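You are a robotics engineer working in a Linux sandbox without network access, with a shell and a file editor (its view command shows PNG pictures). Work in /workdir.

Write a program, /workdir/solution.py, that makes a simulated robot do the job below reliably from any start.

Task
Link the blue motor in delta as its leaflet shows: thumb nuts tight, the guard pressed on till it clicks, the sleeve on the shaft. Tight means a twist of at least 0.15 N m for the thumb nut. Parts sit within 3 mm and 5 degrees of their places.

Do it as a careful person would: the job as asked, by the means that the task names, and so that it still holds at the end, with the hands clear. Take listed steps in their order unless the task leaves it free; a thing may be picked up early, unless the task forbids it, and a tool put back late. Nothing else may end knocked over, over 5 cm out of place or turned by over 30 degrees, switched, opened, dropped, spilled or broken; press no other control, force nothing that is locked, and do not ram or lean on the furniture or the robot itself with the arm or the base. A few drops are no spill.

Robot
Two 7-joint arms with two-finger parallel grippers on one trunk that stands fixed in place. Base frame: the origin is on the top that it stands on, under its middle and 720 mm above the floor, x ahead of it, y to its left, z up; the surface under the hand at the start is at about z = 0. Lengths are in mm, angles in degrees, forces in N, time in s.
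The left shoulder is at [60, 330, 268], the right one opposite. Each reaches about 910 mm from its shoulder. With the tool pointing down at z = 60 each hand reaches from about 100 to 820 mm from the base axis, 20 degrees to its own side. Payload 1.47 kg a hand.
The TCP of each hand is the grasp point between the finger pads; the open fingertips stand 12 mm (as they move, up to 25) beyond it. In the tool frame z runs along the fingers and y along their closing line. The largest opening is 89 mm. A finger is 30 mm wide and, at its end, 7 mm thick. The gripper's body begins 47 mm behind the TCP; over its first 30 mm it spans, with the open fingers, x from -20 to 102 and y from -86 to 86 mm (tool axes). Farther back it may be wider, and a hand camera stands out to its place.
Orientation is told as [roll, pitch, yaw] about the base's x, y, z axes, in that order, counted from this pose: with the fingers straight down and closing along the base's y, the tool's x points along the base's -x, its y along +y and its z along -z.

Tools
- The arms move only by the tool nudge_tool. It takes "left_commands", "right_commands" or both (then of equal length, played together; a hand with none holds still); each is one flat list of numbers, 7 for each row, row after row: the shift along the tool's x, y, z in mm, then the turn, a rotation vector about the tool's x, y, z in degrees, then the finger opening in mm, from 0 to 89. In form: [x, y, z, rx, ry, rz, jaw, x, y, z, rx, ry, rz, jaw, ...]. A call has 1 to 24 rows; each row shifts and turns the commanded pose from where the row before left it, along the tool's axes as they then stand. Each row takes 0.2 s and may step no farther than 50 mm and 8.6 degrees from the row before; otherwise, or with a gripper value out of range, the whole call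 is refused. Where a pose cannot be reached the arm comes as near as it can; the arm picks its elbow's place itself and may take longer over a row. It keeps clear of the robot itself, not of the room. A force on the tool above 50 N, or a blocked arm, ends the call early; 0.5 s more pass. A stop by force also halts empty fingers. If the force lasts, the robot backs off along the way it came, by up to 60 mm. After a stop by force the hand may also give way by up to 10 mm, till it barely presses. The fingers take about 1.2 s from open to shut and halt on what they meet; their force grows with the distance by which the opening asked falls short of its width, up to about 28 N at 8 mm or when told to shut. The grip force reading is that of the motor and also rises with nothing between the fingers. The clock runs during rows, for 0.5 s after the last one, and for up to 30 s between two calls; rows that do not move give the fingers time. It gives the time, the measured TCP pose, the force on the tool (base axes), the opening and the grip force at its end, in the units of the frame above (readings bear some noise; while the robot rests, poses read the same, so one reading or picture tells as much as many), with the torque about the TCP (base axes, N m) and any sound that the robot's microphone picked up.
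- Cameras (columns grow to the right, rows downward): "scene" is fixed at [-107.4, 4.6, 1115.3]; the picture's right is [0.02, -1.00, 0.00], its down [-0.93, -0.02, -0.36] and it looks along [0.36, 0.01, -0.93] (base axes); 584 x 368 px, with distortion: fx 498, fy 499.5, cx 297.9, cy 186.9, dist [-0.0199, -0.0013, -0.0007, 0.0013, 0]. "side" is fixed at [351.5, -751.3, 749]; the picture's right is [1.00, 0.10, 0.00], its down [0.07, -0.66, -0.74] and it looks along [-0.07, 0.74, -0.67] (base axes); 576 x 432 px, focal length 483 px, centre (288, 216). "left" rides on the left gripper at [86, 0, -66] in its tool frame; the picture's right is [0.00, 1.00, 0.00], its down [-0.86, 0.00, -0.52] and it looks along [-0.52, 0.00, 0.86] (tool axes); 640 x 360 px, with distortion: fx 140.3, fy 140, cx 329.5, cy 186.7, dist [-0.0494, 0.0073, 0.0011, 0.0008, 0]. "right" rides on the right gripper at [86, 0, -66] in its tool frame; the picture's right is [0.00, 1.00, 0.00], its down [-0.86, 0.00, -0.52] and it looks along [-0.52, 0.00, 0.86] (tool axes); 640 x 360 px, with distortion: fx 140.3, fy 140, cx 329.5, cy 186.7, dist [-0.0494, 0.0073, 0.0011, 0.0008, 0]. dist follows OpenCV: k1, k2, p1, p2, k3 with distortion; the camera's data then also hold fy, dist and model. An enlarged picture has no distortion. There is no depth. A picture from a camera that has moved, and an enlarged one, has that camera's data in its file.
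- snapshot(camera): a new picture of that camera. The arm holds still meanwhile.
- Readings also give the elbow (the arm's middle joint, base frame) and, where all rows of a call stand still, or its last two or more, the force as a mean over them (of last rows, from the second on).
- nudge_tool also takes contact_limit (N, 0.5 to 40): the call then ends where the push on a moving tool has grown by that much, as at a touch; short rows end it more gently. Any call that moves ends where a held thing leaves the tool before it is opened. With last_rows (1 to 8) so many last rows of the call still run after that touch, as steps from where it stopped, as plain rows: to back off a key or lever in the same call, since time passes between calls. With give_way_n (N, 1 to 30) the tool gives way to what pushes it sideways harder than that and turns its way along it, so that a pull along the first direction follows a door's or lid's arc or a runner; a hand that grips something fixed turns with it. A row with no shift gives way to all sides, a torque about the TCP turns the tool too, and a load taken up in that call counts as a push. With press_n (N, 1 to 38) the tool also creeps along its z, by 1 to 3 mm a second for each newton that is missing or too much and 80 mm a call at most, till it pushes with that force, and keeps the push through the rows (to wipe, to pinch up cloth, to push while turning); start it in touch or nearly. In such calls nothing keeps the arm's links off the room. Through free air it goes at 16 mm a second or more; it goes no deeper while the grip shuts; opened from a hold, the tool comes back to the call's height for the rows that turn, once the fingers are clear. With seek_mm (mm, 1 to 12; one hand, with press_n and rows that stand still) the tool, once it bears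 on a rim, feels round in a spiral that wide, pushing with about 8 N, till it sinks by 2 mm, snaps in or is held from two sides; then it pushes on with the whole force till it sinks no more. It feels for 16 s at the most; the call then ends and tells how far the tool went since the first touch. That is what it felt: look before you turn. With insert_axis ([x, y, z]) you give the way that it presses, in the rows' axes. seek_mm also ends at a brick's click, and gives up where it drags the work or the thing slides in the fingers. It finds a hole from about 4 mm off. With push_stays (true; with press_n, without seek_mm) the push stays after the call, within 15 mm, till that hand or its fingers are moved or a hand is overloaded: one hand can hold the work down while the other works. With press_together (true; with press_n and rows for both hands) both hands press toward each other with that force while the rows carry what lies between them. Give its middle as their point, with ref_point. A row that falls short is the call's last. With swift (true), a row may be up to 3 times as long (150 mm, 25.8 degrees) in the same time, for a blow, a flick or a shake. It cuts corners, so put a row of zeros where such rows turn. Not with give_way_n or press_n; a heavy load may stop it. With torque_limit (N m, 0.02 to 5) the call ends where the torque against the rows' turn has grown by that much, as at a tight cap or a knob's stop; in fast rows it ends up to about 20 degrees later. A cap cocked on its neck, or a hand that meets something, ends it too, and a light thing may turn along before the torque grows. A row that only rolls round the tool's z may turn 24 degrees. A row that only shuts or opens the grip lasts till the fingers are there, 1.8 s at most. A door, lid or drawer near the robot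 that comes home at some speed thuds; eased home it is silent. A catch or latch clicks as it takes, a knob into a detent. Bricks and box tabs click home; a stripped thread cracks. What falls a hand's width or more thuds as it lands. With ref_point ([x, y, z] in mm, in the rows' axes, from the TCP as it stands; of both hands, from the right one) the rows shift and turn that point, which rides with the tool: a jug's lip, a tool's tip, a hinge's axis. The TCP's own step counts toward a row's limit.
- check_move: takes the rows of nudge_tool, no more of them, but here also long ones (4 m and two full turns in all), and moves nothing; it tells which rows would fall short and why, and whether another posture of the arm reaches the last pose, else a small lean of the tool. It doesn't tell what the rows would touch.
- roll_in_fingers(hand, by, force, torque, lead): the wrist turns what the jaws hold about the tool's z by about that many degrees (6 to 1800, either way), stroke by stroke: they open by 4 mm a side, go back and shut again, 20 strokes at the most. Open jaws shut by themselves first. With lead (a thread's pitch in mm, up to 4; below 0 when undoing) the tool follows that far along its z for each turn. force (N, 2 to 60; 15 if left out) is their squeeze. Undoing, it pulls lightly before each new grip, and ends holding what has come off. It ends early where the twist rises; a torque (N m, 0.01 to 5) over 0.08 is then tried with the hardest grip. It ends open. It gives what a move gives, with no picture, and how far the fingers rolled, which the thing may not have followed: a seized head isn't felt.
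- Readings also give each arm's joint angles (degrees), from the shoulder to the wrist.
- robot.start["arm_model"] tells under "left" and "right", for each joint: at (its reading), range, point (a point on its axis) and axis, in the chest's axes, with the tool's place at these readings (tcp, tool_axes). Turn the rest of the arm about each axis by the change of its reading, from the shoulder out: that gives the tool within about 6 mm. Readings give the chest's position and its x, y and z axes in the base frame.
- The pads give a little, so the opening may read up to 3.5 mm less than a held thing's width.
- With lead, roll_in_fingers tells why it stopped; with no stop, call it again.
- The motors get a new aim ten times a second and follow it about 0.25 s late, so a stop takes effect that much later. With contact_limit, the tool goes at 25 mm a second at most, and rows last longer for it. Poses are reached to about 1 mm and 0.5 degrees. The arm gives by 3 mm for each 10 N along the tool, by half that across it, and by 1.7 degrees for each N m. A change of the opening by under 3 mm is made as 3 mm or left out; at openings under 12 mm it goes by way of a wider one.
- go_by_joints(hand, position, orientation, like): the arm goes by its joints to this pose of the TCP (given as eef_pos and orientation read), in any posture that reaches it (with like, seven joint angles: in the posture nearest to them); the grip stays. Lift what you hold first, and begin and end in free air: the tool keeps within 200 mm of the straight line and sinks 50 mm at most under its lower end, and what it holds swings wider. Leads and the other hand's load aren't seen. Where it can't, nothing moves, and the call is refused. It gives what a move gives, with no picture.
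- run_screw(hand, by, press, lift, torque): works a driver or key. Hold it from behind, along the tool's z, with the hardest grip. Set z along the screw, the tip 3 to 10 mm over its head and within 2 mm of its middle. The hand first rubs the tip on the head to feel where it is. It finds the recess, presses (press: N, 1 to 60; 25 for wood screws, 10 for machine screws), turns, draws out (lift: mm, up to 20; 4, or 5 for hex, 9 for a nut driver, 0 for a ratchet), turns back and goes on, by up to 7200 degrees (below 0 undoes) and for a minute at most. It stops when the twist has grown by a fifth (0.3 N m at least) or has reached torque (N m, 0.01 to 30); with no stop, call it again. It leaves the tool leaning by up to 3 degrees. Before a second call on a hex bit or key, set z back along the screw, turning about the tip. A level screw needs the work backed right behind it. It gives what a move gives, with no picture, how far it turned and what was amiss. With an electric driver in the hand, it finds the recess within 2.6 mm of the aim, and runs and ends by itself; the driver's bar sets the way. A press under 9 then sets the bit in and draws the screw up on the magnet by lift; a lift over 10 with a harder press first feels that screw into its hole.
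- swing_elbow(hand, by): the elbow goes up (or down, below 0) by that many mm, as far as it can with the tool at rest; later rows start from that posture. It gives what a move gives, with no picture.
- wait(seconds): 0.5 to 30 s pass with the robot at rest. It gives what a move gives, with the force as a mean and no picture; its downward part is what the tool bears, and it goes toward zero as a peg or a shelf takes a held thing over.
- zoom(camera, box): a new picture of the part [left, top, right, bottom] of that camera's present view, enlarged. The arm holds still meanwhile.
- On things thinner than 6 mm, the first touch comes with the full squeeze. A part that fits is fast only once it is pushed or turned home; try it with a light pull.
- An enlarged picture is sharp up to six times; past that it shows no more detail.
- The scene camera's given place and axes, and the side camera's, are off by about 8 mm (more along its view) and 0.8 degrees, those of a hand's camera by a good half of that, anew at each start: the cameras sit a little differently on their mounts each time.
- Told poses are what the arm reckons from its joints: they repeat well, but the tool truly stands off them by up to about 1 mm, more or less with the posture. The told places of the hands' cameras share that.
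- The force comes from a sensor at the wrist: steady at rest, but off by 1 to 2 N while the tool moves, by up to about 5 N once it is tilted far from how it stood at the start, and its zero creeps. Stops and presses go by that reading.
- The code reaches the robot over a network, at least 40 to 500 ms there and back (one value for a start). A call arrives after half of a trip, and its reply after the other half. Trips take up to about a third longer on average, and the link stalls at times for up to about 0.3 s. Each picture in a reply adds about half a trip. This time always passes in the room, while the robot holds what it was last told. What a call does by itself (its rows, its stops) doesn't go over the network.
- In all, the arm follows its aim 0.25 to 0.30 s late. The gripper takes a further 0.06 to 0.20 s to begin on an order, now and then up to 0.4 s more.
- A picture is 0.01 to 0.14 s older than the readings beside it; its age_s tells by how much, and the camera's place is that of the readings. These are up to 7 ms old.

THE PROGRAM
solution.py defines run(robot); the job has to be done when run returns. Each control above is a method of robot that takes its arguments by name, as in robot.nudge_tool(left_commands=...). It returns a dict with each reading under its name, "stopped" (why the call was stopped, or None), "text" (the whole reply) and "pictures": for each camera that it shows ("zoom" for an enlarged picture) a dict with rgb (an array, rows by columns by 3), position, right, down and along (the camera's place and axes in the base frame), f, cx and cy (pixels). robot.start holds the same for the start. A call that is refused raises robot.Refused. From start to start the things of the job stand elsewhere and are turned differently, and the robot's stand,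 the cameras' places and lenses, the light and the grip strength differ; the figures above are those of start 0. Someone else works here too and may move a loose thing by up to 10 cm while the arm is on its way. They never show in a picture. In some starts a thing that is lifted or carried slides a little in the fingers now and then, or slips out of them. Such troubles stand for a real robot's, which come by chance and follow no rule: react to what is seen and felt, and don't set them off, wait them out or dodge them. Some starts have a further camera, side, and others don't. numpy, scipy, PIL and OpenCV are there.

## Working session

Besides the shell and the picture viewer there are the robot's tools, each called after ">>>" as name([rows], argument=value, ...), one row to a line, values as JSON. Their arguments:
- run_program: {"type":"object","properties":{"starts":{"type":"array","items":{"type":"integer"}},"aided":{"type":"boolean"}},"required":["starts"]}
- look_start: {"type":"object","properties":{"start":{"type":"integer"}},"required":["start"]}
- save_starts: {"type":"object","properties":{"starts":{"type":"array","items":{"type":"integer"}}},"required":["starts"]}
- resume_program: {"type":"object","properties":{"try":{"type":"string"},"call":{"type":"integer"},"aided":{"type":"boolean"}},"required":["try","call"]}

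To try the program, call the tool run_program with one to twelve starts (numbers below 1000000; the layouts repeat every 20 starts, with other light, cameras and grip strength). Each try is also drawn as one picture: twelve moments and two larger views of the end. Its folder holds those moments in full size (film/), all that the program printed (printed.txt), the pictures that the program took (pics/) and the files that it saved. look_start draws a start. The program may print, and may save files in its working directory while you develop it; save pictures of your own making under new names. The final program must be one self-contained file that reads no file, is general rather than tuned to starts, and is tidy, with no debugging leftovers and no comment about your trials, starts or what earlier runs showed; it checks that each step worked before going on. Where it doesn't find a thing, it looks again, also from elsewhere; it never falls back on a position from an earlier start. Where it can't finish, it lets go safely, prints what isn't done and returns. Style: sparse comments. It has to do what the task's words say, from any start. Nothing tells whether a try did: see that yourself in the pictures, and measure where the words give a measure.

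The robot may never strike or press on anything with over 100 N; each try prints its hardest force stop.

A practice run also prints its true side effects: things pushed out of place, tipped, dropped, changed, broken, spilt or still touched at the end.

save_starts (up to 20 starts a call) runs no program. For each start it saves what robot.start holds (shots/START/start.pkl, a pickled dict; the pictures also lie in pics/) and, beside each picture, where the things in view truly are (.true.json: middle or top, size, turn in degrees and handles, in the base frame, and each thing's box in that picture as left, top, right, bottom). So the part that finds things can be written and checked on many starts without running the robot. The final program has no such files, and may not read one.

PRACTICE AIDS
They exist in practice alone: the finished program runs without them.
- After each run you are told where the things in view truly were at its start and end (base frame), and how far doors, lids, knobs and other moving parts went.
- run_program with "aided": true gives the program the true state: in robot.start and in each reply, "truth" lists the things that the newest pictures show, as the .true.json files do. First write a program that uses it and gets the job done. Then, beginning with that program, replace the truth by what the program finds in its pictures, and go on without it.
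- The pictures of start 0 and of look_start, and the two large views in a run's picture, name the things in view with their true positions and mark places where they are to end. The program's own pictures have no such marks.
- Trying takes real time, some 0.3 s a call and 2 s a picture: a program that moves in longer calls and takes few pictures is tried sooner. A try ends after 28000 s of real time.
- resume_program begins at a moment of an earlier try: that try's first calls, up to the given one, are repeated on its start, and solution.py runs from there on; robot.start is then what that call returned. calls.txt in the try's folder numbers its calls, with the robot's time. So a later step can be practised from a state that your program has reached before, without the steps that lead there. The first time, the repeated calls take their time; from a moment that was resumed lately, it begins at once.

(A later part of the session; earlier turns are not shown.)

```bash
cd /workdir; cat src/d_arm.py; cat src/e_room.py
```

```text
# ---------------------------------------------------------------- arms

MOUNT = frame((86, 0, -66.7), np.c_[Y, [-0.856, 0, -0.517], [-0.517, 0, 0.856]])
DOWN = np.diag([-1, 1, -1])
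WRIST = (0, 0, -247)
GIVE = np.array([0.15, 0.15, 0.3])
TRAVEL_Z = 280
HEIGHTS = (0, 130, 180, 230, TRAVEL_Z)
TUCKED = (-29, 0, 132, 0, 77)
# How strongly each joint is drawn to zero, so that the elbow stays up and the wrist straight.
NEAT = np.array([0, 0, 0.003, 0, 0.001, 0, 0])


def stages(first, last, step):
    """Postures from the first to the last, about that many degrees apart."""
    return np.linspace(first, last, int(max(abs(last - first) / (1, 1, 1, 1, 1, 1, 4)) / step) + 2)


class Chain:
    """An arm's joints, to foresee its postures."""

    def __init__(self, model, chest):
        self.home, self.points = np.array(model['at']), apply(chest, model['point'])
        self.axes = np.array(model['axis']) @ chest[:3, :3].T
        self.tool = chest @ frame(model['tcp'], np.transpose(model['tool_axes']))
        self.low, self.high = np.transpose(model['range']) + np.outer((1, -1), (9, 9, 9, 3, 9, 9, 9))

    def place(self, joints):
        """The tool's pose, and a point and the axis of each joint."""
        moved, points, axes = np.eye(4), [], []
        for point, axis, degrees in zip(self.points, self.axes, joints - self.home):
            points.append(apply(moved, point))
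            axes.append(moved[:3, :3] @ axis)
            moved = moved @ frame(point) @ turn(axis, degrees) @ frame(-point)
        return moved @ self.tool, np.array(points), np.array(axes)

    def solve(self, pose, joints, neat=0 * NEAT, limited=True):
        """Joint angles near these that reach the pose, or None."""
        for _ in range(50):
            tool, points, axes = self.place(joints)
            miss = np.r_[(pose - tool)[:3, 3], 5 * rotvec(pose @ inv(tool))]
            slopes = np.c_[np.radians(np.cross(axes, tool[:3, 3] - points)), 5 * axes]
            beyond = (joints - np.clip(joints, self.low, self.high)) * limited
            stiff = 0.002 + 0.02 * norm(miss) + neat + 2 * (beyond != 0)
            step = np.linalg.solve(slopes @ slopes.T + np.diag(stiff),
                                   slopes @ miss - neat * joints - 2 * beyond)
            joints = joints + step / max(1, np.abs(step).max() / 25)
            if np.abs(step).max() < 0.3:
                break
        return joints if norm(miss) < 4 and np.abs(beyond).max() < 2.5 else None

    def follow(self, joints, start, goal):
        """The joint angles after a straight move without a turn, or None."""
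        for t in np.linspace(0, 1, int(gap(start, goal) / 50) + 2)[1:]:
            if joints is not None:
                joints = self.solve(frame(t * (goal - start)[:3, 3]) @ start, joints)
        return joints

    def postures(self, pose):
        """Ways to reach the pose with the elbow up, the neatest first."""
        found, out = [], heading(apply(pose, WRIST) - self.points[0])
        base, roll = self.axes[0, 2] * np.array([out, wrap(out - bearing(pose))])
        for aside, bend in itertools.product((25, -25), (50, -40)):
            joints = self.solve(pose, np.array([base, 0, aside, 130, 0, bend, roll]), limited=False)
            if joints is not None:
                joints[::2] = wrap(joints[::2])
                joints = self.solve(pose, joints, NEAT)
            if joints is not None and all(np.abs(joints - other).max() > 20 for other in found):
                found.append(joints)
        return sorted(found, key=lambda joints: NEAT @ joints ** 2)


class Arm:
    """One arm; `pose` is where its tool reads to be, `aim` where it is commanded."""

    def __init__(self, robot, name):
        self.robot, self.name = robot, name
        self.side = 1 if name == 'left' else -1
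        self.shoulder = np.array([60, 330 * self.side, 268.0])
        self.chain = Chain(robot.start['arm_model'][name], frame(
            robot.start['chest position'], np.transpose(robot.start['chest axes'])))
        self.mount, self.white = MOUNT, np.ones(3, np.float32)
        self.lens = View(robot.start['pictures'][name])
        self.read(robot.start)
        self.aim, self.jaw, self.rest = self.pose, self.opening, self.force
        self.adrift = self.touching = self.parked = False
        self.grasp = None

    def read(self, reply):
        def reading(key):
            return np.array(reply[f'{self.name}_{key}'], float)
        axes = Rotation.from_euler('xyz', reading('orientation'), degrees=True).as_matrix()
        self.pose = frame(reading('eef_pos'), axes @ DOWN)
        self.force, self.twist = reading('force'), reading('ft_torque')[2]
        self.opening, self.joints = float(reading('opening')), reading('joint angles')
        self.wound = self.side * self.joints[6]
        self.stopped, self.heard = reply.get('stopped'), str(reply.get('heard') or '')
        self.reply = reply

    def commands(self, rows):
        return {f'{self.name}_commands': [float(value) for row in rows for value in row]}

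    def rows(self, way, step=48, degrees=8.4):
        rows, pose = [], self.aim
        for goal in way:
            change = inv(pose) @ goal
            count = int(max(norm(change[:3, 3]) / step, norm(rotvec(change)) / degrees) + 0.999)
            stride, spin = (goal - pose)[:3, 3] / max(count, 1), rotvec(change) / max(count, 1)
            for _ in range(count):
                rows.append([*(pose[:3, :3].T @ stride), *spin, self.jaw])
                pose = frame(stride) @ pose @ turn(spin)
        return rows or [[0] * 6 + [self.jaw]]

    def play(self, rows, **options):
        """Runs rows and keeps track of the commanded pose; false if they were cut short."""
        for first in range(0, len(rows), 24):
            chunk = rows[first:first + 24]
            self.read(self.robot.nudge_tool(**self.commands(chunk), **options))
            for row in chunk:
                self.aim = self.aim @ frame(row[:3]) @ turn(row[3:6])
            miss = inv(self.aim) @ self.pose
            load = self.pose[:3, :3].T @ (self.force - self.rest)
            short = 0
            if self.stopped or 'press_n' in options:
                self.aim, self.adrift = self.pose @ frame(-GIVE * load), True
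            elif norm(load) < 4 or not self.touching:
                short = norm(miss[:3, 3]) - 6 * self.adrift
                gain = 1 if self.adrift or short > 3 else 0.3
                self.aim = self.aim @ frame(gain * miss[:3, 3]) @ turn(rotvec(miss), gain)
                self.adrift = False
            if self.stopped or short > 6:
                return False
            if not self.touching:
                self.rest = self.force
        return True

    def move(self, *way, step=48, **options):
        return self.play(self.rows(way, step), **options)

    def touch(self, goal, limit=6, step=3):
        """Goes slowly and stops at a touch; true if it got there."""
        self.touching = True
        return self.move(goal, step=step, contact_limit=limit)

    def press(self, way, force, seconds=1, rock=0.0, pivot=0 * Z, **options):
        """Pushes that way, rocking to and fro by so many degrees about the pivot meanwhile."""
        self.touching = True
        axis = [float(value) for value in self.pose[:3, :3].T @ way]
        turns = np.diff(rock * np.sin(np.linspace(0, 2 * np.pi, 5 * seconds + 1)))
        self.play([[*(pivot - apply(turn(Y, by), pivot)), 0, by, 0, self.jaw] for by in turns],
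                  press_n=force, insert_axis=axis, **options)

    def ease(self):
        """Takes the push off without moving what is touched."""
        if gap(self.aim, self.pose) > 1.2:
            self.move(self.pose, step=4)

    def pulls_free(self, goal):
        """Draws the held part back with a light pull; false if it is fast."""
        self.ease()
        return self.touch(goal, 9, 4) or self.opening < 9

    def leave(self, *way):
        done = self.move(*way, step=20)
        self.touching, self.rest = False, self.force
        return done

    def grip(self, jaw):
        self.jaw = jaw
        return self.play([[0] * 6 + [jaw]])

    def roll(self, degrees, rate=24, sink=0.0, **options):
        count = max(1, int(abs(degrees) / rate + 0.99))
        return self.play([[0, 0, sink / count, 0, 0, degrees / count, self.jaw]] * count, **options)

    def go_by_joints(self, postures, goal, step=75):
        """Goes through the postures, the last being that of the goal; splits a refused leg."""
        stops = [joints for first, last in zip(postures, postures[1:])
                 for joints in stages(first, last, step)[1:]]
        for joints in stops:
            pose = goal if joints is stops[-1] else self.chain.place(joints)[0]
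            orientation = Rotation.from_matrix(pose[:3, :3] @ DOWN).as_euler('xyz', degrees=True)
            try:
                self.read(self.robot.go_by_joints(
                    hand=self.name, position=pose[:3, 3].tolist(),
                    orientation=orientation.tolist(), like=joints.tolist()))
            except self.robot.Refused:
                if step < 10 or not self.go_by_joints([self.joints, joints], pose, step / 3):
                    return False
            self.aim, self.adrift, self.rest = self.pose, True, self.force
            if self.stopped:
                return False
        return True

    def stretch(self, pose):
        return norm(apply(pose, WRIST) - self.shoulder)

    def holds(self, width):
        return width - 5 < self.opening < width + 4

    def objection(self, way):
        """What the robot finds amiss with a straight way through these poses, if anything."""
        try:
            reply = self.robot.check_move(**self.commands(self.rows(way, 1000, 170)))
        except self.robot.Refused as refusal:
            return str(refusal)
        return str(reply.get(f'{self.name} hand would fall short') or '')

    def reaches(self, way):
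        return not self.objection(way)

    def winding(self, pose):
        """The camera's bearing from the way out of the shoulder; the wrist ends near 180."""
        return wrap(bearing(pose) - heading(pose[:3, 3] - self.shoulder))

    def comfort(self, pose):
        """A rough cost of going to that pose, infinite where it is out of reach."""
        stretch = self.stretch(pose)
        if not 176 < stretch < 730:
            return np.inf
        away = norm(rotvec(inv(self.pose) @ pose)) + gap(self.pose, pose) / 4
        beyond = max(0, -self.side * pose[1, 3] - 40)
        other = norm((apply(pose, WRIST) - self.shoulder * (1, -1, 1))[:2])
        return (max(0, 270 - stretch) + max(0, stretch - 600) + beyond) / 150 + stretch / 3000 \
            + (max(0, 220 - stretch) + max(0, 280 - other)) / 20 \
            + (self.winding(pose) / 170) ** 4 + 0.25 * away / (away + 40) + 0.2 * self.parked

    def routes(self, posture, goal):
        """Ways to the goal's posture, lowest first: two poses to lift to, and postures between."""
        for height in HEIGHTS:
            start, end = (shift(z=max(0, height - pose[2, 3])) @ pose for pose in (self.aim, goal))
            first = self.chain.follow(self.joints, self.aim, start)
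            last = self.chain.follow(posture, goal, end)
            if first is not None and last is not None:
                yield start, end, [first, last]
                if height == TRAVEL_Z:
                    base, *_, roll = (first + last) / 2
                    yield start, end, [first, np.array([base, *TUCKED, roll]), last]

    def zoom(self, point, span):
        """A picture of about that many mm from top to bottom round the point."""
        local = apply(inv(self.pose @ self.mount), point)
        size = np.array(self.lens.rgb.shape[1::-1])
        half = size / np.clip(size[1] * norm(local) / self.lens.focal[1] / span, 1.5, 6) / 2
        centre = np.clip(self.lens.pixels(local), half, size - half)
        box = [int(round(edge)) for edge in (*(centre - half), *(centre + half))]
        reply = self.robot.zoom(camera=self.name, box=box)
        return View(reply['pictures']['zoom'], self, self.pose)


# ---------------------------------------------------------------- room for the hand

MOTOR = [Solid(apply(turn(X, -90), lathe([(20, -100), (50, -91), (66, -74), (69, -60), (69, 100),
                                          (55, 112), (20, 116)], y=79, sides=16))),
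         Solid(block((-48, -65, -60), (48, 65, -4))),
         Solid(block((-69, -62, BOARD), (69, 62, BOARD + 16))),
         SHAFT[0].moved(SHAFT_TIP)]
GROUND = [Solid(block((-125, -380, TABLE - 20), (135, 360, BOARD))),
          Solid(block((-900, -1200, TABLE - 300), (900, 1200, TABLE)))]
WALL = [Solid(block((350, -1200, TABLE), (450, 1200, 900)))]
BASES = [Solid(lathe([(64, 0), (64, 16), (46, 150), (46, 220)], 60, y, 12)) for y in (-330, 330)]
MAST = [Solid(lathe([(46, 0), (46, 87)], sides=12)), Solid(block((-130, -25, 87), (72, 25, 107))),
        Solid(lathe([(22, 107)], -3, sides=8) + lathe([(22, 700)], -145, sides=8))]
STAND = [Solid(np.r_[SHEET, SHEET * (1.45, 1, 0)] * (1, 1.03, 1))]
ANY_STAND = [Solid(STAND[0].points * (1, 4, 1))]


def lattice(*axes):
    return np.array(list(itertools.product(*axes)), float)


@functools.lru_cache
def finger_points(opening):
    half, tip = opening / 2, fingertip(opening)
    points = np.r_[lattice((-13, -6.5, 0, 6.5, 13), (half, half + 7), [tip]),
                   lattice((-15, 15), (half, half + 7), tip - np.array([2, 9, 16, 26])),
                   lattice((-9, 0, 9), [half + 14], tip - np.array([9, 20]))]
    return np.r_[points, points * (1, -1, 1)]


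@functools.lru_cache
def hand_points(opening):
    """Points on the finger links, the gripper's body, its boxes and the wrist."""
    half, tip, knuckle = opening / 2, fingertip(opening), 54 + 0.36 * opening
    parts = [lattice((-15, 15), [half + 7], [tip - 38]), lattice((-13, 13), [half + 18], [tip - 45]),
             lattice((-9, 9), [half + 32], [tip - 60]), lattice((-7, 7), [knuckle], (-43, -50)),
             lattice((-55, -40), (0, 16), (-82, -100, -120))]
    parts += [lattice([x], (0, 12), [z]) for x, z in
              ((75, -77), (95, -66), (103, -76), (111, -87), (91, -99), (60, -102))]
    for z in (-48, -65, -82, -100, -125, -150):
        back, front, side = (np.interp(z, (-150, -48), ends)
                             for ends in ((-36, -20), (37, 30), (47, 53)))
        parts.append([(x, y, z) for x, y in ((back, 0), (back, 18), (back, 36), (-15, side),
                                             (0, side), (15, side), (front - 5, 42), (front, 30),
                                             (front, 15), (front, 0))])
    points = np.concatenate(parts)
    wrist = lathe([(52, -165), (44, -200), (44, -250), (40, -295)], sides=12)
    return np.unique(np.r_[points, points * (1, -1, 1), wrist], axis=0)


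def sweep(points, poses, step=20):
    """The points at every stage of a way through the poses."""
    stages = [poses[0]]
    for start, goal in zip(poses, poses[1:]):
        spin = rotvec(inv(start) @ goal)
        for t in np.linspace(0, 1, int(max(gap(start, goal) / step, norm(spin) / 12)) + 2)[1:]:
            stages.append(frame(t * (goal - start)[:3, 3]) @ start @ turn(spin, t))
    return np.array([apply(stage, points) for stage in stages])


class Room:
    """What the hand has to keep clear of, from (solids, pose, margin) triples."""

    def __init__(self, obstacles):
        self.planes, bounds = [], []
        for solids, pose, margin in obstacles:
            for solid in solids:
                if solid.planes is not None:
                    self.planes.append(solid.planes @ inv(pose) - (0, 0, 0, margin))
                    points = apply(pose, solid.points)
                    bounds.append((points.min(0) - margin, points.max(0) + margin))
        self.low, self.high = np.array(bounds).transpose(1, 0, 2)

    def clearance(self, points, most=20.0):
        flat = points.reshape(-1, 3)
        room, low, high = np.full(len(flat), float(most)), self.low - most, self.high + most
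        for k in np.flatnonzero(((low < flat.max(0)) & (high > flat.min(0))).all(1)):
            near, planes = ((flat > low[k]) & (flat < high[k])).all(1), self.planes[k]
            room[near] = np.minimum(room[near], (flat[near] @ planes[:, :3].T + planes[:, 3]).max(1))
        return room.reshape(points.shape[:-1])

    def crowding(self, points, least=4):
        """The cost of how near each set of hand points comes to things."""
        room = self.clearance(points).min(-1)
        return np.where(room < least, np.inf, np.maximum(0, 16 - room) ** 2 / 100)

    def strain(self, arm, tool):
        """The cost of the arm's posture, infinite if its forearm would be in the way."""
        wrist, z = apply(tool, WRIST), tool[:3, 2]
        back = (arm.shoulder - wrist) * (1, 1, 0)
        joint = wrist + 76 * unit(back - z * (back @ z) + 1e-3 * Z)
        forearm = joint + np.outer((0, 0.2, 0.4), arm.shoulder + 250 * Z - joint)
        outside = norm((forearm - arm.shoulder)[:, :2], axis=1) > 160
        return np.inf if any(outside & (self.clearance(forearm, 70) < 60)) else arm.comfort(tool)

    def passage(self, way, opening, least=4):
        """The cost of taking the hand along that way."""
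        if self.clearance(sweep(finger_points(opening), way, 8), 3).min() < 0.3:
            return np.inf
        return self.crowding(sweep(hand_points(opening), way), least).max()


# ---------------------------------------------------------------- ways to hold a part

class Hold:
    """Two faces to close on: their normal, their distance, and points midway between them."""

    def __init__(self, axis, width, patch, depth, price=0.0, seats=True, avoid=()):
        self.axis, self.width, self.patch, self.depth = axis, width, patch, depth
        self.price, self.seats, self.avoid = price, seats, avoid
        self.opening = round(width + 10)


def across(yaw):
    return apply(turn(Z, yaw), Y)


def round_holds(width, low, high, depth):
    patch = lattice([0], [0], np.linspace(low, high, 9))
    return [Hold(across(yaw), width, patch, depth) for yaw in range(0, 180, 15)]


FACE = lattice(np.linspace(-6, 6, 5), [0], np.linspace(4, 9.5, 4))
DISC = np.array(lathe([(5, 0)], sides=8))
HOLDS = {
    'link': [Hold(Y, 14.8, FACE, 4.2)]
    + [Hold(across(yaw), width, apply(turn(Z, yaw), FACE), 3.7, price, False, LINK[1:2])
       for yaw, width, price in ((90, 16, 0), (20, 18.5, 1), (45, 20.5, 1), (70, 19, 1),
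                                 (-20, 18.5, 1), (-45, 20.5, 1), (-70, 19, 1))]
    + [Hold(X, 56, lattice([0], np.linspace(-6, 6, 9), [0.85]), 5, 1, False)],
    'nut': round_holds(20.5, 12, 22, 6)
    + [Hold(apply(turn(X, yaw), Z), width, DISC + 11.5 * Z, 6, price, False)
       for yaw, width, price in ((0, 23, 0.3), (-15, 25.5, 1.5), (15, 25.5, 1.5),
                                 (-75, 22.5, 2), (75, 22.5, 2))],
    'sleeve': round_holds(21.8, 16, 30, 5)
    + [Hold(Z, 32.7, DISC + 16.3 * Z, 6, 0.3, False)],
    'guard': round_holds(25.7, 47, 56, 10.5)}
# The angles from upright at which a part may be let go: the work left then, and the longest drop.
RELEASES = {'link': {0: (1, 5), 20: (1.4, 4), 40: (1.9, 3), 90: (4, 2)},
            'nut': {0: (1, 2), 90: (3.5, 8), 180: (7, 1)},
            'sleeve': {90: (1, 2), 0: (3, 1), 180: (3, 1)},
            'guard': {0: (1, 2)}}
STEEPEST = {'link': 42, 'nut': 47, 'sleeve': 32, 'guard': 12}
ROCK = 5
SYMMETRY = {'link': 180, 'nut': 30, 'sleeve': 15, 'guard': 180}


class Part:
    def __init__(self, kind, pose):
        self.kind, self.model = kind, MODELS[kind]
        self.failures, self.missed = 0, []
        self.put(pose)

    def put(self, pose):
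        if self.kind in ('nut', 'sleeve'):
            pose = pose @ turn(Z, heading(pose[2, :2]))
        self.pose, self.centre = pose, middle(self.kind, pose)
        self.tilt = angle(pose[:3, 2], Z)


class Grasp:
    """A tool pose round a part; `held` is the part's pose in the tool once the jaws are shut."""

    def __init__(self, arm, part, hold, tool):
        self.arm, self.part, self.kind, self.hold, self.tool = arm, part, part.kind, hold, tool
        self.hover, self.found = None, inv(tool) @ part.pose
        axis, centre = self.found[:3, :3] @ hold.axis, apply(self.found, hold.patch.mean(0))
        self.held = frame(centre * (1, 0, 1)) @ swing(axis, Y * np.sign(axis[1])) \
            @ frame(-centre) @ self.found


def hand_axes(part, hold):
    """Ways to turn the tool to the hold, each as (cost, axes before the lean, lean)."""
    true = part.pose[:3, :3] @ hold.axis
    if abs(true[2]) > (0.6 if part.kind == 'link' or part.tilt < 45 else 0.3):
        return
    for skew in (0, -5, 5, -10, 10, -15, 15, -20, 20) if part.kind != 'guard' else (0,):
        y = apply(turn(unit(np.cross(true, Z)), skew), true)
        z = unit(y * y[2] - Z)
        axes = np.c_[np.cross(y, z), y, z]
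        square = heading(-part.pose[:3, 2] @ axes[:, ::-2])
        leans = [0, -6, 6, -12, 12, -18, 18, -24, 24, -35, 35, -45, 45, -52, 52, -58, 58]
        for lean, way in itertools.product(leans + [square] * bool(2 < abs(square) < 55), (1, -1)):
            cost = hold.price + abs(skew) / 20 + (skew / 12) ** 2 + abs(y[2]) + abs(lean) / 45
            yield cost, axes * (way, way, 1), lean * way


def place_pads(part, hold, axes, room):
    """The tool pose with these axes that covers the hold best, and its cost."""
    tip, centre = fingertip(hold.width), apply(part.pose, hold.patch.mean(0))
    hand = hand_points(hold.opening) @ axes.T
    if room.clearance(centre - (tip - hold.depth) * axes[:, 2] + hand, 0).min() < -9:
        return None, np.inf
    offsets = lattice((0, -4, 4, -8, 8, -12, 12), [0], tip - hold.depth + np.arange(-1.5, 4, 1.5))
    origins = (centre - offsets @ axes.T)[:, None]
    patch = (apply(part.pose, hold.patch) - origins) @ axes
    cover = np.clip(np.minimum(14.5 - np.abs(patch[..., 0]), tip - patch[..., 2]) / 2.5, 0, 1).mean(1)
    pads = origins + np.r_[finger_points(hold.opening), finger_points(hold.width + 2)] @ axes.T
    spare = room.clearance(pads, 3).min(1)
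    for solid in hold.avoid:
        spare = np.minimum(spare, solid.distance(apply(inv(part.pose), pads)).min(1) + 0.3)
    costs = 3 * (1 - cover) + 0.25 * np.maximum(0, 2.4 - spare) + 0.02 * np.abs(offsets[:, 0]) \
        + 0.05 * np.abs(offsets[:, 2] - tip + hold.depth)
    costs[(spare < 0.9) | (cover < 0.45)] = np.inf
    left = costs < np.inf
    if left.any():
        costs[left] += room.crowding(origins[left] + hand)
    return frame(origins[costs.argmin(), 0], axes), costs.min()


def releases(grasp):
    """Ways to let the part go on a floor at z = 0, cheapest first, as (cost, tool pose)."""
    down = pointing_down((0, 0, 0), 0)
    axes = (down @ grasp.held)[:3, :3]
    aside = Y if grasp.kind == 'link' else unit((axes[2] + 0.2 * axes[0]) * (1, 1, 0) + 1e-6 * X)
    found = []
    for tilt, (left, drop) in RELEASES[grasp.kind].items():
        for signed in np.radians(sorted({tilt, wrap(-tilt)})):
            tool = swing(axes @ (Z * np.cos(signed) + aside * np.sin(signed)), Z) @ down
            tool = shift(z=-apply(tool @ grasp.held, corners(grasp.kind))[:, 2].min()) @ tool
            lift = max(0, 1 - apply(tool, finger_points(grasp.hold.opening))[:, 2].min())
            body = apply(tool, hand_points(grasp.hold.opening))[:, 2].min() + lift
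            if tool[2, 2] < -0.48 and lift <= drop and body > 8:
                found.append((left + 0.15 * lift + 0.3 * (1 + tool[2, 2]), shift(z=lift) @ tool))
    return sorted(found, key=lambda way: way[0])


def seatings(grasp, seat, room, reserve=0):
    """Tool poses that bring the held part to its seat, cheapest first, as (cost, tool pose)."""
    found = []
    if not grasp.hold.seats or grasp.kind == 'sleeve' and grasp.arm.side > 0:
        return found
    for yaw in range(0, 360, SYMMETRY[grasp.kind]):
        tool = seat @ turn(Z, yaw) @ inv(grasp.held)
        lean = angle(tool[:3, 2], -Z)
        if lean < STEEPEST[grasp.kind] - reserve:
            way = [tool, frame(30 * seat[:3, 2]) @ tool]
            if grasp.kind == 'sleeve':
                way[:0] = [seat @ turn(Y, by) @ inv(seat) @ tool for by in (ROCK, -ROCK)]
            cost = room.strain(grasp.arm, tool) + lean / 90 + 3 * abs(tool[2, 1]) \
                + room.passage(way, round(grasp.hold.width + 6), 3 + reserve) / 2
            found += [(cost, tool)] * bool(cost < np.inf)
    return sorted(found, key=lambda way: way[0])


def pusher(point, way, lean):
    """The tool pose at which the shut fingertips push that way on the point."""
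    return pointing_down(point, heading(-way)) @ turn(Y, -lean) @ shift(14, 0, -24)


def grasps(arms, parts, seat, room_for):
    """All workable grasps of these parts, cheapest first; each is worked out only in its turn."""
    queue, count = [], itertools.count()

    def later(cost, step, *arguments):
        if cost < np.inf:
            heapq.heappush(queue, (cost, next(count), step, arguments))

    def turn_hand(cost, part):
        room = room_for(part)
        for hold in HOLDS[part.kind]:
            for extra, axes, lean in hand_axes(part, hold):
                later(cost + extra, set_pads, part, hold, axes, lean, room)

    def set_pads(cost, part, hold, axes, lean, room):
        tool, extra = place_pads(part, hold, axes @ turn(Y, lean)[:3, :3], room)
        if extra < np.inf:
            extra += 3 * sum(norm(rotvec(inv(tool) @ other)) < 11 for other in part.missed)
            for arm in arms:
                later(cost + extra + room.strain(arm, tool), foresee,
                      Grasp(arm, part, hold, tool), room)

    def foresee(cost, grasp, room):
        for back in (unit(Z - grasp.tool[:3, 2]), -grasp.tool[:3, 2], Z):
            grasp.hover = frame(60 * back) @ grasp.tool
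            extra = room.passage([grasp.tool, grasp.hover, shift(z=100) @ grasp.hover],
                                 grasp.hold.opening) / 2
            if extra < np.inf:
                ways = seatings(grasp, seat, room, 5) + [(way[0] + 2,) for way in releases(grasp)]
                return later(cost + extra + min((way[0] for way in ways), default=np.inf),
                             None, grasp)

    for rank, part in enumerate(parts):
        later(0.5 * rank + 2 * part.failures, turn_hand, part)
    while queue:
        cost, _, step, arguments = heapq.heappop(queue)
        if step:
            step(cost, *arguments)
        else:
            yield cost, arguments[0]
```

```bash
cd /workdir; cat src/harness.py; cat src/t_sleeve.py; for s in 100 101 102 103 105 108 109 110 111 115 116 118; do echo "== $s"; grep -n "seek_mm" runs/025_start$s/log.txt | cut -c1-260; done
```

```text
# ======================= development harness =======================
import pickle, time, traceback, zlib
LOGF = open('log.txt', 'w')
np.set_printoptions(precision=2, suppress=True, linewidth=200)
T0 = time.time()
def say(*a): print(*a, file=LOGF, flush=True)
SHOTS = []; POSTURES = []
class Spy:
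    def __init__(s, r): s._r = r; s.start = r.start; s.Refused = r.Refused; s.n = 0; s.truth = r.start.get('truth'); s.t = r.start.get('time_s'); s.last = r.start
    def __getattr__(s, name):
        f = getattr(s._r, name)
        def call(**k):
            try: out = f(**k)
            except s._r.Refused as e:
                say('REFUSED', name, str(e)[:200]); raise
            s.n += 1; s.truth = out.get('truth', s.truth); s.t = out.get('time_s', s.t)
            if name == 'check_move':
                if any('fall short' in q and out[q] for q in out): say(f'  #{s.n} check', out['text'][:260].replace('\n', ' | '))
            elif name in ('zoom', 'snapshot'): s.pic = out
            else:
                s.last = out
                h = 'left' if 'left_commands' in k or k.get('hand') == 'left' else 'right'
                opts = {a: (' '.join(f'{v:.0f}' for v in b) if a == 'like' else b) for a, b in k.items() if not a.endswith('commands') and a not in ('insert_axis', 'position', 'orientation', 'hand')}
                extra = {q: (v[:110] if isinstance(v, str) else v) for q, v in out.items() if v is not None and not q.startswith(('left_', 'right_', 'chest', 'time_s', 'truth', 'pictures', 'text', 'stopped in', 'head pan', 'left joints', 'right joints', 'stops so far'))}
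                say(f'  #{s.n} t={s.t} {h[0]} n={len(k.get(h+"_commands", []))//7}', out[h+'_eef_pos'], out[h+'_orientation'], 'F', out[h+'_force'], 'Tz', out[h+'_ft_torque'][2], 'o', out[h+'_opening'], 'q', ' '.join(f'{v:.0f}' for v in out[h+'_joint angles']), 'ez', round(out[h+'_elbow'][2]), opts or '', extra or '', ('L', out['left_eef_pos'], out['left_force']) if h == 'right' and k.get('press_n') == 38 else '')
                POSTURES.append((s.n, s.t, h, out['left_joint angles'], out['right_joint angles']))
            return out
        return call
_zoom = Arm.zoom
TAG = []
JOB = []
def _spy_zoom(self, point, span):
    v = _zoom(self, point, span); p = dict(self.robot.pic['pictures']['zoom'])
    p['jpg'] = cv2.imencode('.jpg', np.asarray(p.pop('rgb'))[..., ::-1], [cv2.IMWRITE_JPEG_QUALITY, 97, cv2.IMWRITE_JPEG_SAMPLING_FACTOR, cv2.IMWRITE_JPEG_SAMPLING_FACTOR_444])[1]
    SHOTS.append(dict(n=self.robot.n, arm=self.name, pic=p, tool=v.tool, mount=self.mount, white=self.white, jaw=self.opening, point=np.array(point), span=span, truth=self.robot.truth, tag=TAG[-1] if TAG else '', motor=JOB[0].motor, done=len(STEPS) - len(JOB[0].steps), held=(self.grasp.kind, self.grasp.held) if self.grasp else None, fits=[]))
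    v.shot = SHOTS[-1]
    return v
Arm.zoom = _spy_zoom
def dump(): pickle.dump(SHOTS, open('shots.pkl', 'wb')); pickle.dump(POSTURES, open('postures.pkl', 'wb'))
def P(p): return f'{p[:3,3].round(1)} z{p[:3,2].round(2)} x{heading(p[:3,0]):.1f}'
def spy(cls, name, before=None, after=None):
    f = getattr(cls, name)
    def g(self, *a, **k):
        TAG.append(name)
        if before: say(name, before(self, *a, **k))
        try: r = f(self, *a, **k)
        finally: TAG.pop()
        if after: say(name, '->', after(self, r, *a, **k))
        return r
    setattr(cls, name, g)
LAST = [0]
_track = track
def track(model, pose, view, *a, **k):
    r = _track(model, pose, view, *a, **k); LAST[0] = round(float(r[1]), 2)
    if hasattr(view, 'shot'): view.shot['fits'].append((next((n for n, m in [*MODELS.items(), ('shaft', SHAFT)] if m is model), 'assembly'), *r))
    return r
def _examined(s, r, kind, view, point, guess=None):
    view.shot['fits'].append((kind, *r))
    return f'#{view.shot["n"]} {kind} {middle(kind, r[0]).round(1)} tilt {angle(r[0][:3,2], Z):.0f} x{heading(r[0][:3,0]):.0f} merit {r[1]:.2f}'
spy(Bench, 'calibrate', None, lambda s, r, arm, place: f'{r} {arm.name} {P(s.motor)} mount {(arm.mount-MOUNT)[:3,3]} white {arm.white}')
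spy(Bench, 'find_leaflet', None, lambda s, r: f'{P(s.leaflet[1])} {s.leaflet[0] is STAND}')
spy(Bench, 'look_from', lambda s, l, arms=None: l, lambda s, r, *a: ' '.join(f'{p.kind}{p.centre.round().astype(int).tolist()}' for p in s.parts))
spy(Bench, 'examine', None, _examined)
spy(Bench, 'notice')
spy(Job, 'lay_on', None, lambda s, r, arm, p, way, back: f'touch at {(arm.pose-r)[:3,3]@way:.1f}')
spy(Job, 'push_home', None, lambda s, r, arm, seat: f'{r or "WARN"} {P(s.motor)} sleeve {P(inv(s.motor @ seat) @ SHOTS[-1]["fits"][-1][1]) if SHOTS[-1]["fits"] else 0}')
spy(Bench, 'recheck', None, lambda s, r, *a: r or 'WARN gone')
spy(Bench, 'sight_motor', None, lambda s, r, arm: f'#{s.robot.n} {r or "WARN"} {P(s.motor)} {LAST[0]}')
spy(Bench, 'sight_held', lambda s, arm: P(arm.grasp.held), lambda s, r, arm: f'#{s.robot.n} {r or "WARN lost"} {P(arm.grasp.held)} {LAST[0]}')
spy(Job, 'sight_shaft', None, lambda s, r, arm: f'#{s.robot.n} {P(s.motor)} {LAST[0]}')
spy(Job, 'attempt', lambda s, kind, seat: f'======== {s.steps[0][0]} t={s.robot.t} real={time.time()-T0:.0f} cpu={time.process_time():.0f}', lambda s, r, *a: r)
spy(Job, 'pick', lambda s, g: f'{g.arm.name} {g.kind} hold {HOLDS[g.kind].index(g.hold)} {P(g.tool)}', lambda s, r, g: r or 'WARN')
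spy(Job, 'put_down', lambda s, *a: '', lambda s, r, *a: P(s.parts[-1].pose))
spy(Job, 'look_for_dropped', lambda s, *a: 'WARN')
spy(Job, 'line_up', None, lambda s, r, *a: r is not None and P(r))
spy(Job, 'insert', None, lambda s, r, arm, tool, seat, tries: f'{r or "WARN"} off {(arm.pose-tool)[:3,3]} load {arm.force-arm.rest}')
spy(Job, 'finish_part', None, lambda s, r, arm, seat: r or 'WARN')
spy(Job, 'link_lies_at', None, lambda s, r, place, arm: f'#{s.robot.n} {r} ' + ' | '.join(f'{P(inv(place) @ f[1])} {f[2]:.2f}' for f in SHOTS[-1]['fits']))
spy(Bench, 'look_again', lambda s, p: f'WARN {p.kind} {p.centre}')
spy(Job, 'approach', None, lambda s, r, *a: r is not None or 'WARN no grasp')
spy(Job, 'tighten_left_nut', None, lambda s, r, *a: f'#{s.robot.n} {r} {LAST[0]}')
spy(Arm, 'pulls_free', None, lambda s, r, *a: r or 'WARN fast')
_travel = Bench.travel
def _spy_travel(self, arm, goal, then=()):
    r = _travel(self, arm, goal, then)
    if not r: say('travel NO', arm.name, P(goal))
    return r
Bench.travel = _spy_travel
spy(Job, 'tighten', None, lambda s, r, *a: r or 'WARN')
_init = Job.__init__
def _spy_init(self, robot): JOB[:] = [self]; _init(self, robot)
Job.__init__ = _spy_init
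_run = run
def run(robot):
    try: _run(Spy(robot))
    except Exception: say(traceback.format_exc()); raise
    finally:
        say(f'END real={time.time()-T0:.0f} cpu={time.process_time():.0f}'); dump()

del STEPS[:10]
_sh = Bench.sight_held
def _biased(self, arm):
    r = _sh(self, arm); g = arm.grasp
    if not hasattr(g, 'biased'):
        g.biased = True; k = int(zlib.crc32(str(self.robot.start['left_eef_pos']).encode())) % 4
        dz, pitch = [(2.8, -6), (-2.8, -6), (2.8, 6), (-2.8, 6)][k]
        c = apply(g.held, (0, 0, 0)); g.held = frame(c + (0, 0, dz)) @ turn(Y, pitch) @ frame(-c) @ g.held
        say('BIAS', dz, pitch); Bench.sight_held = lambda s, a: a.opening > 9
    return r
Bench.sight_held = _biased
== 100
== 101
577:  #575 t=866.7 r n=5 [372.3, 49.7, 197.0] [-0.3, 1.4, -153.4] F [-0.6, -0.2, 0.4] Tz -0.02 o 19.7 q 41 5 10 117 -1 57 25 ez 555 {'press_n': 8, 'seek_mm': 4} {'stopped': 'stopped in row 5 (right hand): it sank and bears again, or is held from two sides; the
== 102
== 103
251:  #261 t=287.6 l n=5 [348.0, 10.5, 184.3] [0.3, 19.2, 180.0] F [5.5, -4.7, 6.8] Tz 0.02 o 14.7 q 46 -12 7 141 -21 41 68 ez 566 {'press_n': 8, 'seek_mm': 4} {'the left tool went since the first touch': [-1.3, 1.1, -0.4]} 
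378:  #376 t=428.2 l n=5 [378.4, -30.4, 197.0] [-0.3, -5.8, 179.7] F [0.7, -0.3, 1.4] Tz 0.02 o 19.6 q 44 7 3 113 4 64 45 ez 552 {'press_n': 8, 'seek_mm': 4} {'stopped': 'stopped in row 5 (left hand): it sank and bears again, or is held from two sides; the com
1002:  #946 t=1311.2 r n=5 [351.6, 50.1, 189.0] [-0.4, -40.6, -178.2] F [0.5, 0.4, 1.8] Tz -0.07 o 19.1 q 35 29 6 88 22 96 36 ez 499 {'press_n': 8, 'seek_mm': 4} {'stopped': 'stopped in row 5 (right hand): it sank and bears again, or is held from two sides; th
1169:  #1114 t=1541.9 r n=5 [353.5, -117.0, 98.9] [1.0, -4.1, 90.2] F [0.7, -1.4, 0.5] Tz 0.02 o 22.1 q 27 -9 8 150 8 37 118 ez 566 {'press_n': 8, 'seek_mm': 4} {'stopped': 'stopped in row 5 (right hand): it sank and bears again, or is held from two sides; the
== 105
155:  #170 t=188.6 l n=5 [251.8, -79.2, 184.2] [0.1, -17.5, 179.9] F [0.6, -0.3, 0.6] Tz 0.01 o 14.7 q 52 6 6 117 15 67 51 ez 554 {'press_n': 8, 'seek_mm': 4} {'stopped': 'stopped in row 5 (left hand): it sank and bears again, or is held from two sides; the co
232:  #239 t=265.9 l n=5 [249.5, -0.0, 185.7] [0.1, -15.4, 179.6] F [0.5, -0.3, 0.2] Tz -0.01 o 14.7 q 50 -7 4 131 14 66 46 ez 565 {'press_n': 8, 'seek_mm': 4} {'stopped': 'stopped in row 5 (left hand): it sank and bears again, or is held from two sides; the c
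271:  #277 t=314.8 r n=5 [272.2, -80.6, 196.6] [0.1, -0.9, -179.9] F [0.6, 0.8, 0.4] Tz -0.01 o 19.6 q 46 -26 2 147 2 60 48 ez 555 {'press_n': 8, 'seek_mm': 4} {'stopped': 'stopped in row 5 (right hand): it sank and bears again, or is held from two sides; the 
533:  #525 t=728.8 r n=5 [240.2, -38.7, 195.9] [0.6, -0.7, -165.1] F [0.4, -0.9, 0.9] Tz 0.02 o 20.5 q 54 -22 4 144 2 59 42 ez 559 {'press_n': 8, 'seek_mm': 4} {'stopped': 'stopped in row 5 (right hand): it sank and bears again, or is held from two sides; the 
705:  #688 t=1023.9 r n=5 [236.8, 1.6, 196.7] [0.1, -11.7, -151.3] F [6.0, -11.4, 9.4] Tz 0.06 o 19.1 q 54 -8 5 130 7 69 27 ez 565 {'press_n': 8, 'seek_mm': 4} {'the right tool went since the first touch': [-0.2, 0.4, -0.2]} 
871:  #853 t=1296.8 r n=5 [247.8, -163.5, 98.7] [-0.1, -11.9, 89.4] F [2.0, -9.9, -1.8] Tz -0.03 o 22.1 q 24 -41 16 175 31 41 105 ez 523 {'press_n': 8, 'seek_mm': 4} {'the right tool went since the first touch': [-4.2, 2.9, 0.3]} 
== 108
192:  #203 t=191.9 l n=5 [251.5, 10.0, 183.3] [0.0, -15.3, 179.5] F [-2.7, 4.9, 14.6] Tz 0.09 o 15.2 q 48 -8 4 133 14 66 45 ez 566 {'press_n': 8, 'seek_mm': 4} {'the left tool went since the first touch': [-1.4, -0.1, -0.7]} 
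== 109
269:  #274 t=294.1 r n=5 [252.3, -0.0, 182.4] [-0.2, 0.5, -179.3] F [-0.5, 0.3, 0.2] Tz 0.0 o 14.8 q 57 -14 3 140 0 54 59 ez 565 {'press_n': 8, 'seek_mm': 4} {'stopped': 'stopped in row 5 (right hand): it sank and bears again, or is held from two sides; the co
575:  #565 t=737.6 r n=5 [235.4, -33.7, 198.0] [-0.3, -18.6, -104.8] F [-1.5, 0.7, 0.6] Tz 0.06 o 20.8 q 57 -7 5 128 -3 77 -12 ez 565 {'press_n': 8, 'seek_mm': 4} {'stopped': 'stopped in row 5 (right hand): it sank and bears again, or is held from two sides; t
666:  #654 t=880.6 r n=5 [277.0, 1.2, 199.1] [0.7, -7.2, -165.5] F [-2.1, 0.4, 0.8] Tz 0.06 o 19.6 q 51 -8 3 129 5 65 38 ez 565 {'press_n': 8, 'seek_mm': 4} {'stopped': 'stopped in row 5 (right hand): it sank and bears again, or is held from two sides; the com
957:  #940 t=1335.5 r n=5 [254.0, -163.2, 98.5] [0.6, -11.2, 89.5] F [-1.0, 0.2, -0.4] Tz -0.01 o 22.0 q 23 -38 15 173 29 41 105 ez 531 {'press_n': 8, 'seek_mm': 4} {'stopped': 'stopped in row 5 (right hand): it sank and bears again, or is held from two sides;
== 110
147:  #168 t=153.6 l n=5 [253.8, -28.9, 185.6] [0.7, -10.5, -179.9] F [11.1, -9.9, 4.6] Tz -0.04 o 15.2 q 53 -5 4 129 11 62 51 ez 565 {'press_n': 8, 'seek_mm': 4} {'the left tool went since the first touch': [-1.8, 1.4, -0.6]} 
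400:  #400 t=435.2 r n=5 [231.3, -30.6, 195.9] [-0.3, -0.8, -150.9] F [0.1, 1.6, 0.5] Tz 0.01 o 20.5 q 56 -22 3 144 2 59 29 ez 560 {'press_n': 8, 'seek_mm': 4} {'stopped': 'stopped in row 5 (right hand): it sank and bears again, or is held from two sides; the 
1031:  #1008 t=1308.7 r n=5 [245.3, -110.9, 98.5] [0.5, -11.5, 89.1] F [-0.4, -7.6, -4.0] Tz -0.21 o 21.4 q 43 -29 4 170 19 32 122 ez 549 {'press_n': 8, 'seek_mm': 4} {'the right tool went since the first touch': [-6.8, 2.8, 0.4]} 
== 111
202:  #215 t=234.2 l n=5 [301.1, -39.8, 180.9] [0.9, 0.6, -179.0] F [4.2, -2.1, 6.3] Tz 0.03 o 15.2 q 50 -3 7 129 0 53 58 ez 563 {'press_n': 8, 'seek_mm': 4} {'the left tool went since the first touch': [-1.4, 0.6, -0.2]} 
469:  #467 t=597.0 r n=5 [325.4, -39.6, 197.6] [-0.3, -6.5, -165.0] F [0.5, 0.5, 0.3] Tz -0.02 o 20.7 q 43 -8 2 130 4 64 28 ez 566 {'press_n': 8, 'seek_mm': 4} {'stopped': 'stopped in row 5 (right hand): it sank and bears again, or is held from two sides; the 
== 115
307:  #308 t=372.6 l n=5 [373.2, -30.1, 199.1] [0.2, -0.7, 120.1] F [0.2, 1.0, 0.7] Tz -0.01 o 20.9 q 37 4 12 117 -1 60 -10 ez 557 {'press_n': 8, 'seek_mm': 4} {'stopped': 'stopped in row 5 (left hand): it sank and bears again, or is held from two sides; the c
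== 116
242:  #250 t=270.2 l n=5 [258.3, 49.6, 182.8] [-0.4, 1.3, 178.9] F [-4.8, -3.5, 7.9] Tz 0.03 o 14.8 q 50 -22 5 146 1 55 53 ez 559 {'press_n': 8, 'seek_mm': 4} {'the left tool went since the first touch': [-0.3, -0.1, -0.3]} 
545:  #537 t=682.1 r n=5 [235.0, 10.4, 198.2] [-0.5, 0.4, -150.6] F [-1.0, 1.0, 0.9] Tz 0.0 o 19.6 q 61 -15 1 138 1 57 33 ez 565 {'press_n': 8, 'seek_mm': 4} {'stopped': 'stopped in row 5 (right hand): it sank and bears again, or is held from two sides; the co
634:  #623 t=812.0 r n=5 [286.3, 52.9, 197.9] [-0.3, -0.7, -166.9] F [-0.7, 0.5, 1.1] Tz 0.0 o 19.6 q 50 -3 9 125 1 58 45 ez 563 {'press_n': 8, 'seek_mm': 4} {'stopped': 'stopped in row 5 (right hand): it sank and bears again, or is held from two sides; the co
769:  #761 t=1045.1 r n=5 [252.7, 49.3, 188.7] [-0.4, -41.9, 178.2] F [-4.3, -2.2, 10.8] Tz 0.11 o 19.2 q 40 14 7 110 29 86 39 ez 539 {'press_n': 8, 'seek_mm': 4} {'the right tool went since the first touch': [-0.7, -0.9, -0.7]} 
934:  #925 t=1267.7 r n=5 [253.3, -115.3, 99.7] [0.4, -11.7, 89.8] F [-0.5, -0.8, 0.3] Tz -0.01 o 21.6 q 43 -29 1 170 17 32 121 ez 550 {'press_n': 8, 'seek_mm': 4} {'stopped': 'stopped in row 5 (right hand): it sank and bears again, or is held from two sides; 
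== 118
763:  #756 t=1110.7 r n=5 [353.3, 49.7, 189.6] [0.3, -40.7, 179.5] F [0.5, -0.7, 1.8] Tz 0.04 o 19.5 q 35 29 6 88 23 96 37 ez 500 {'press_n': 8, 'seek_mm': 4} {'stopped': 'stopped in row 5 (right hand): it sank and bears again, or is held from two sides; the c
```

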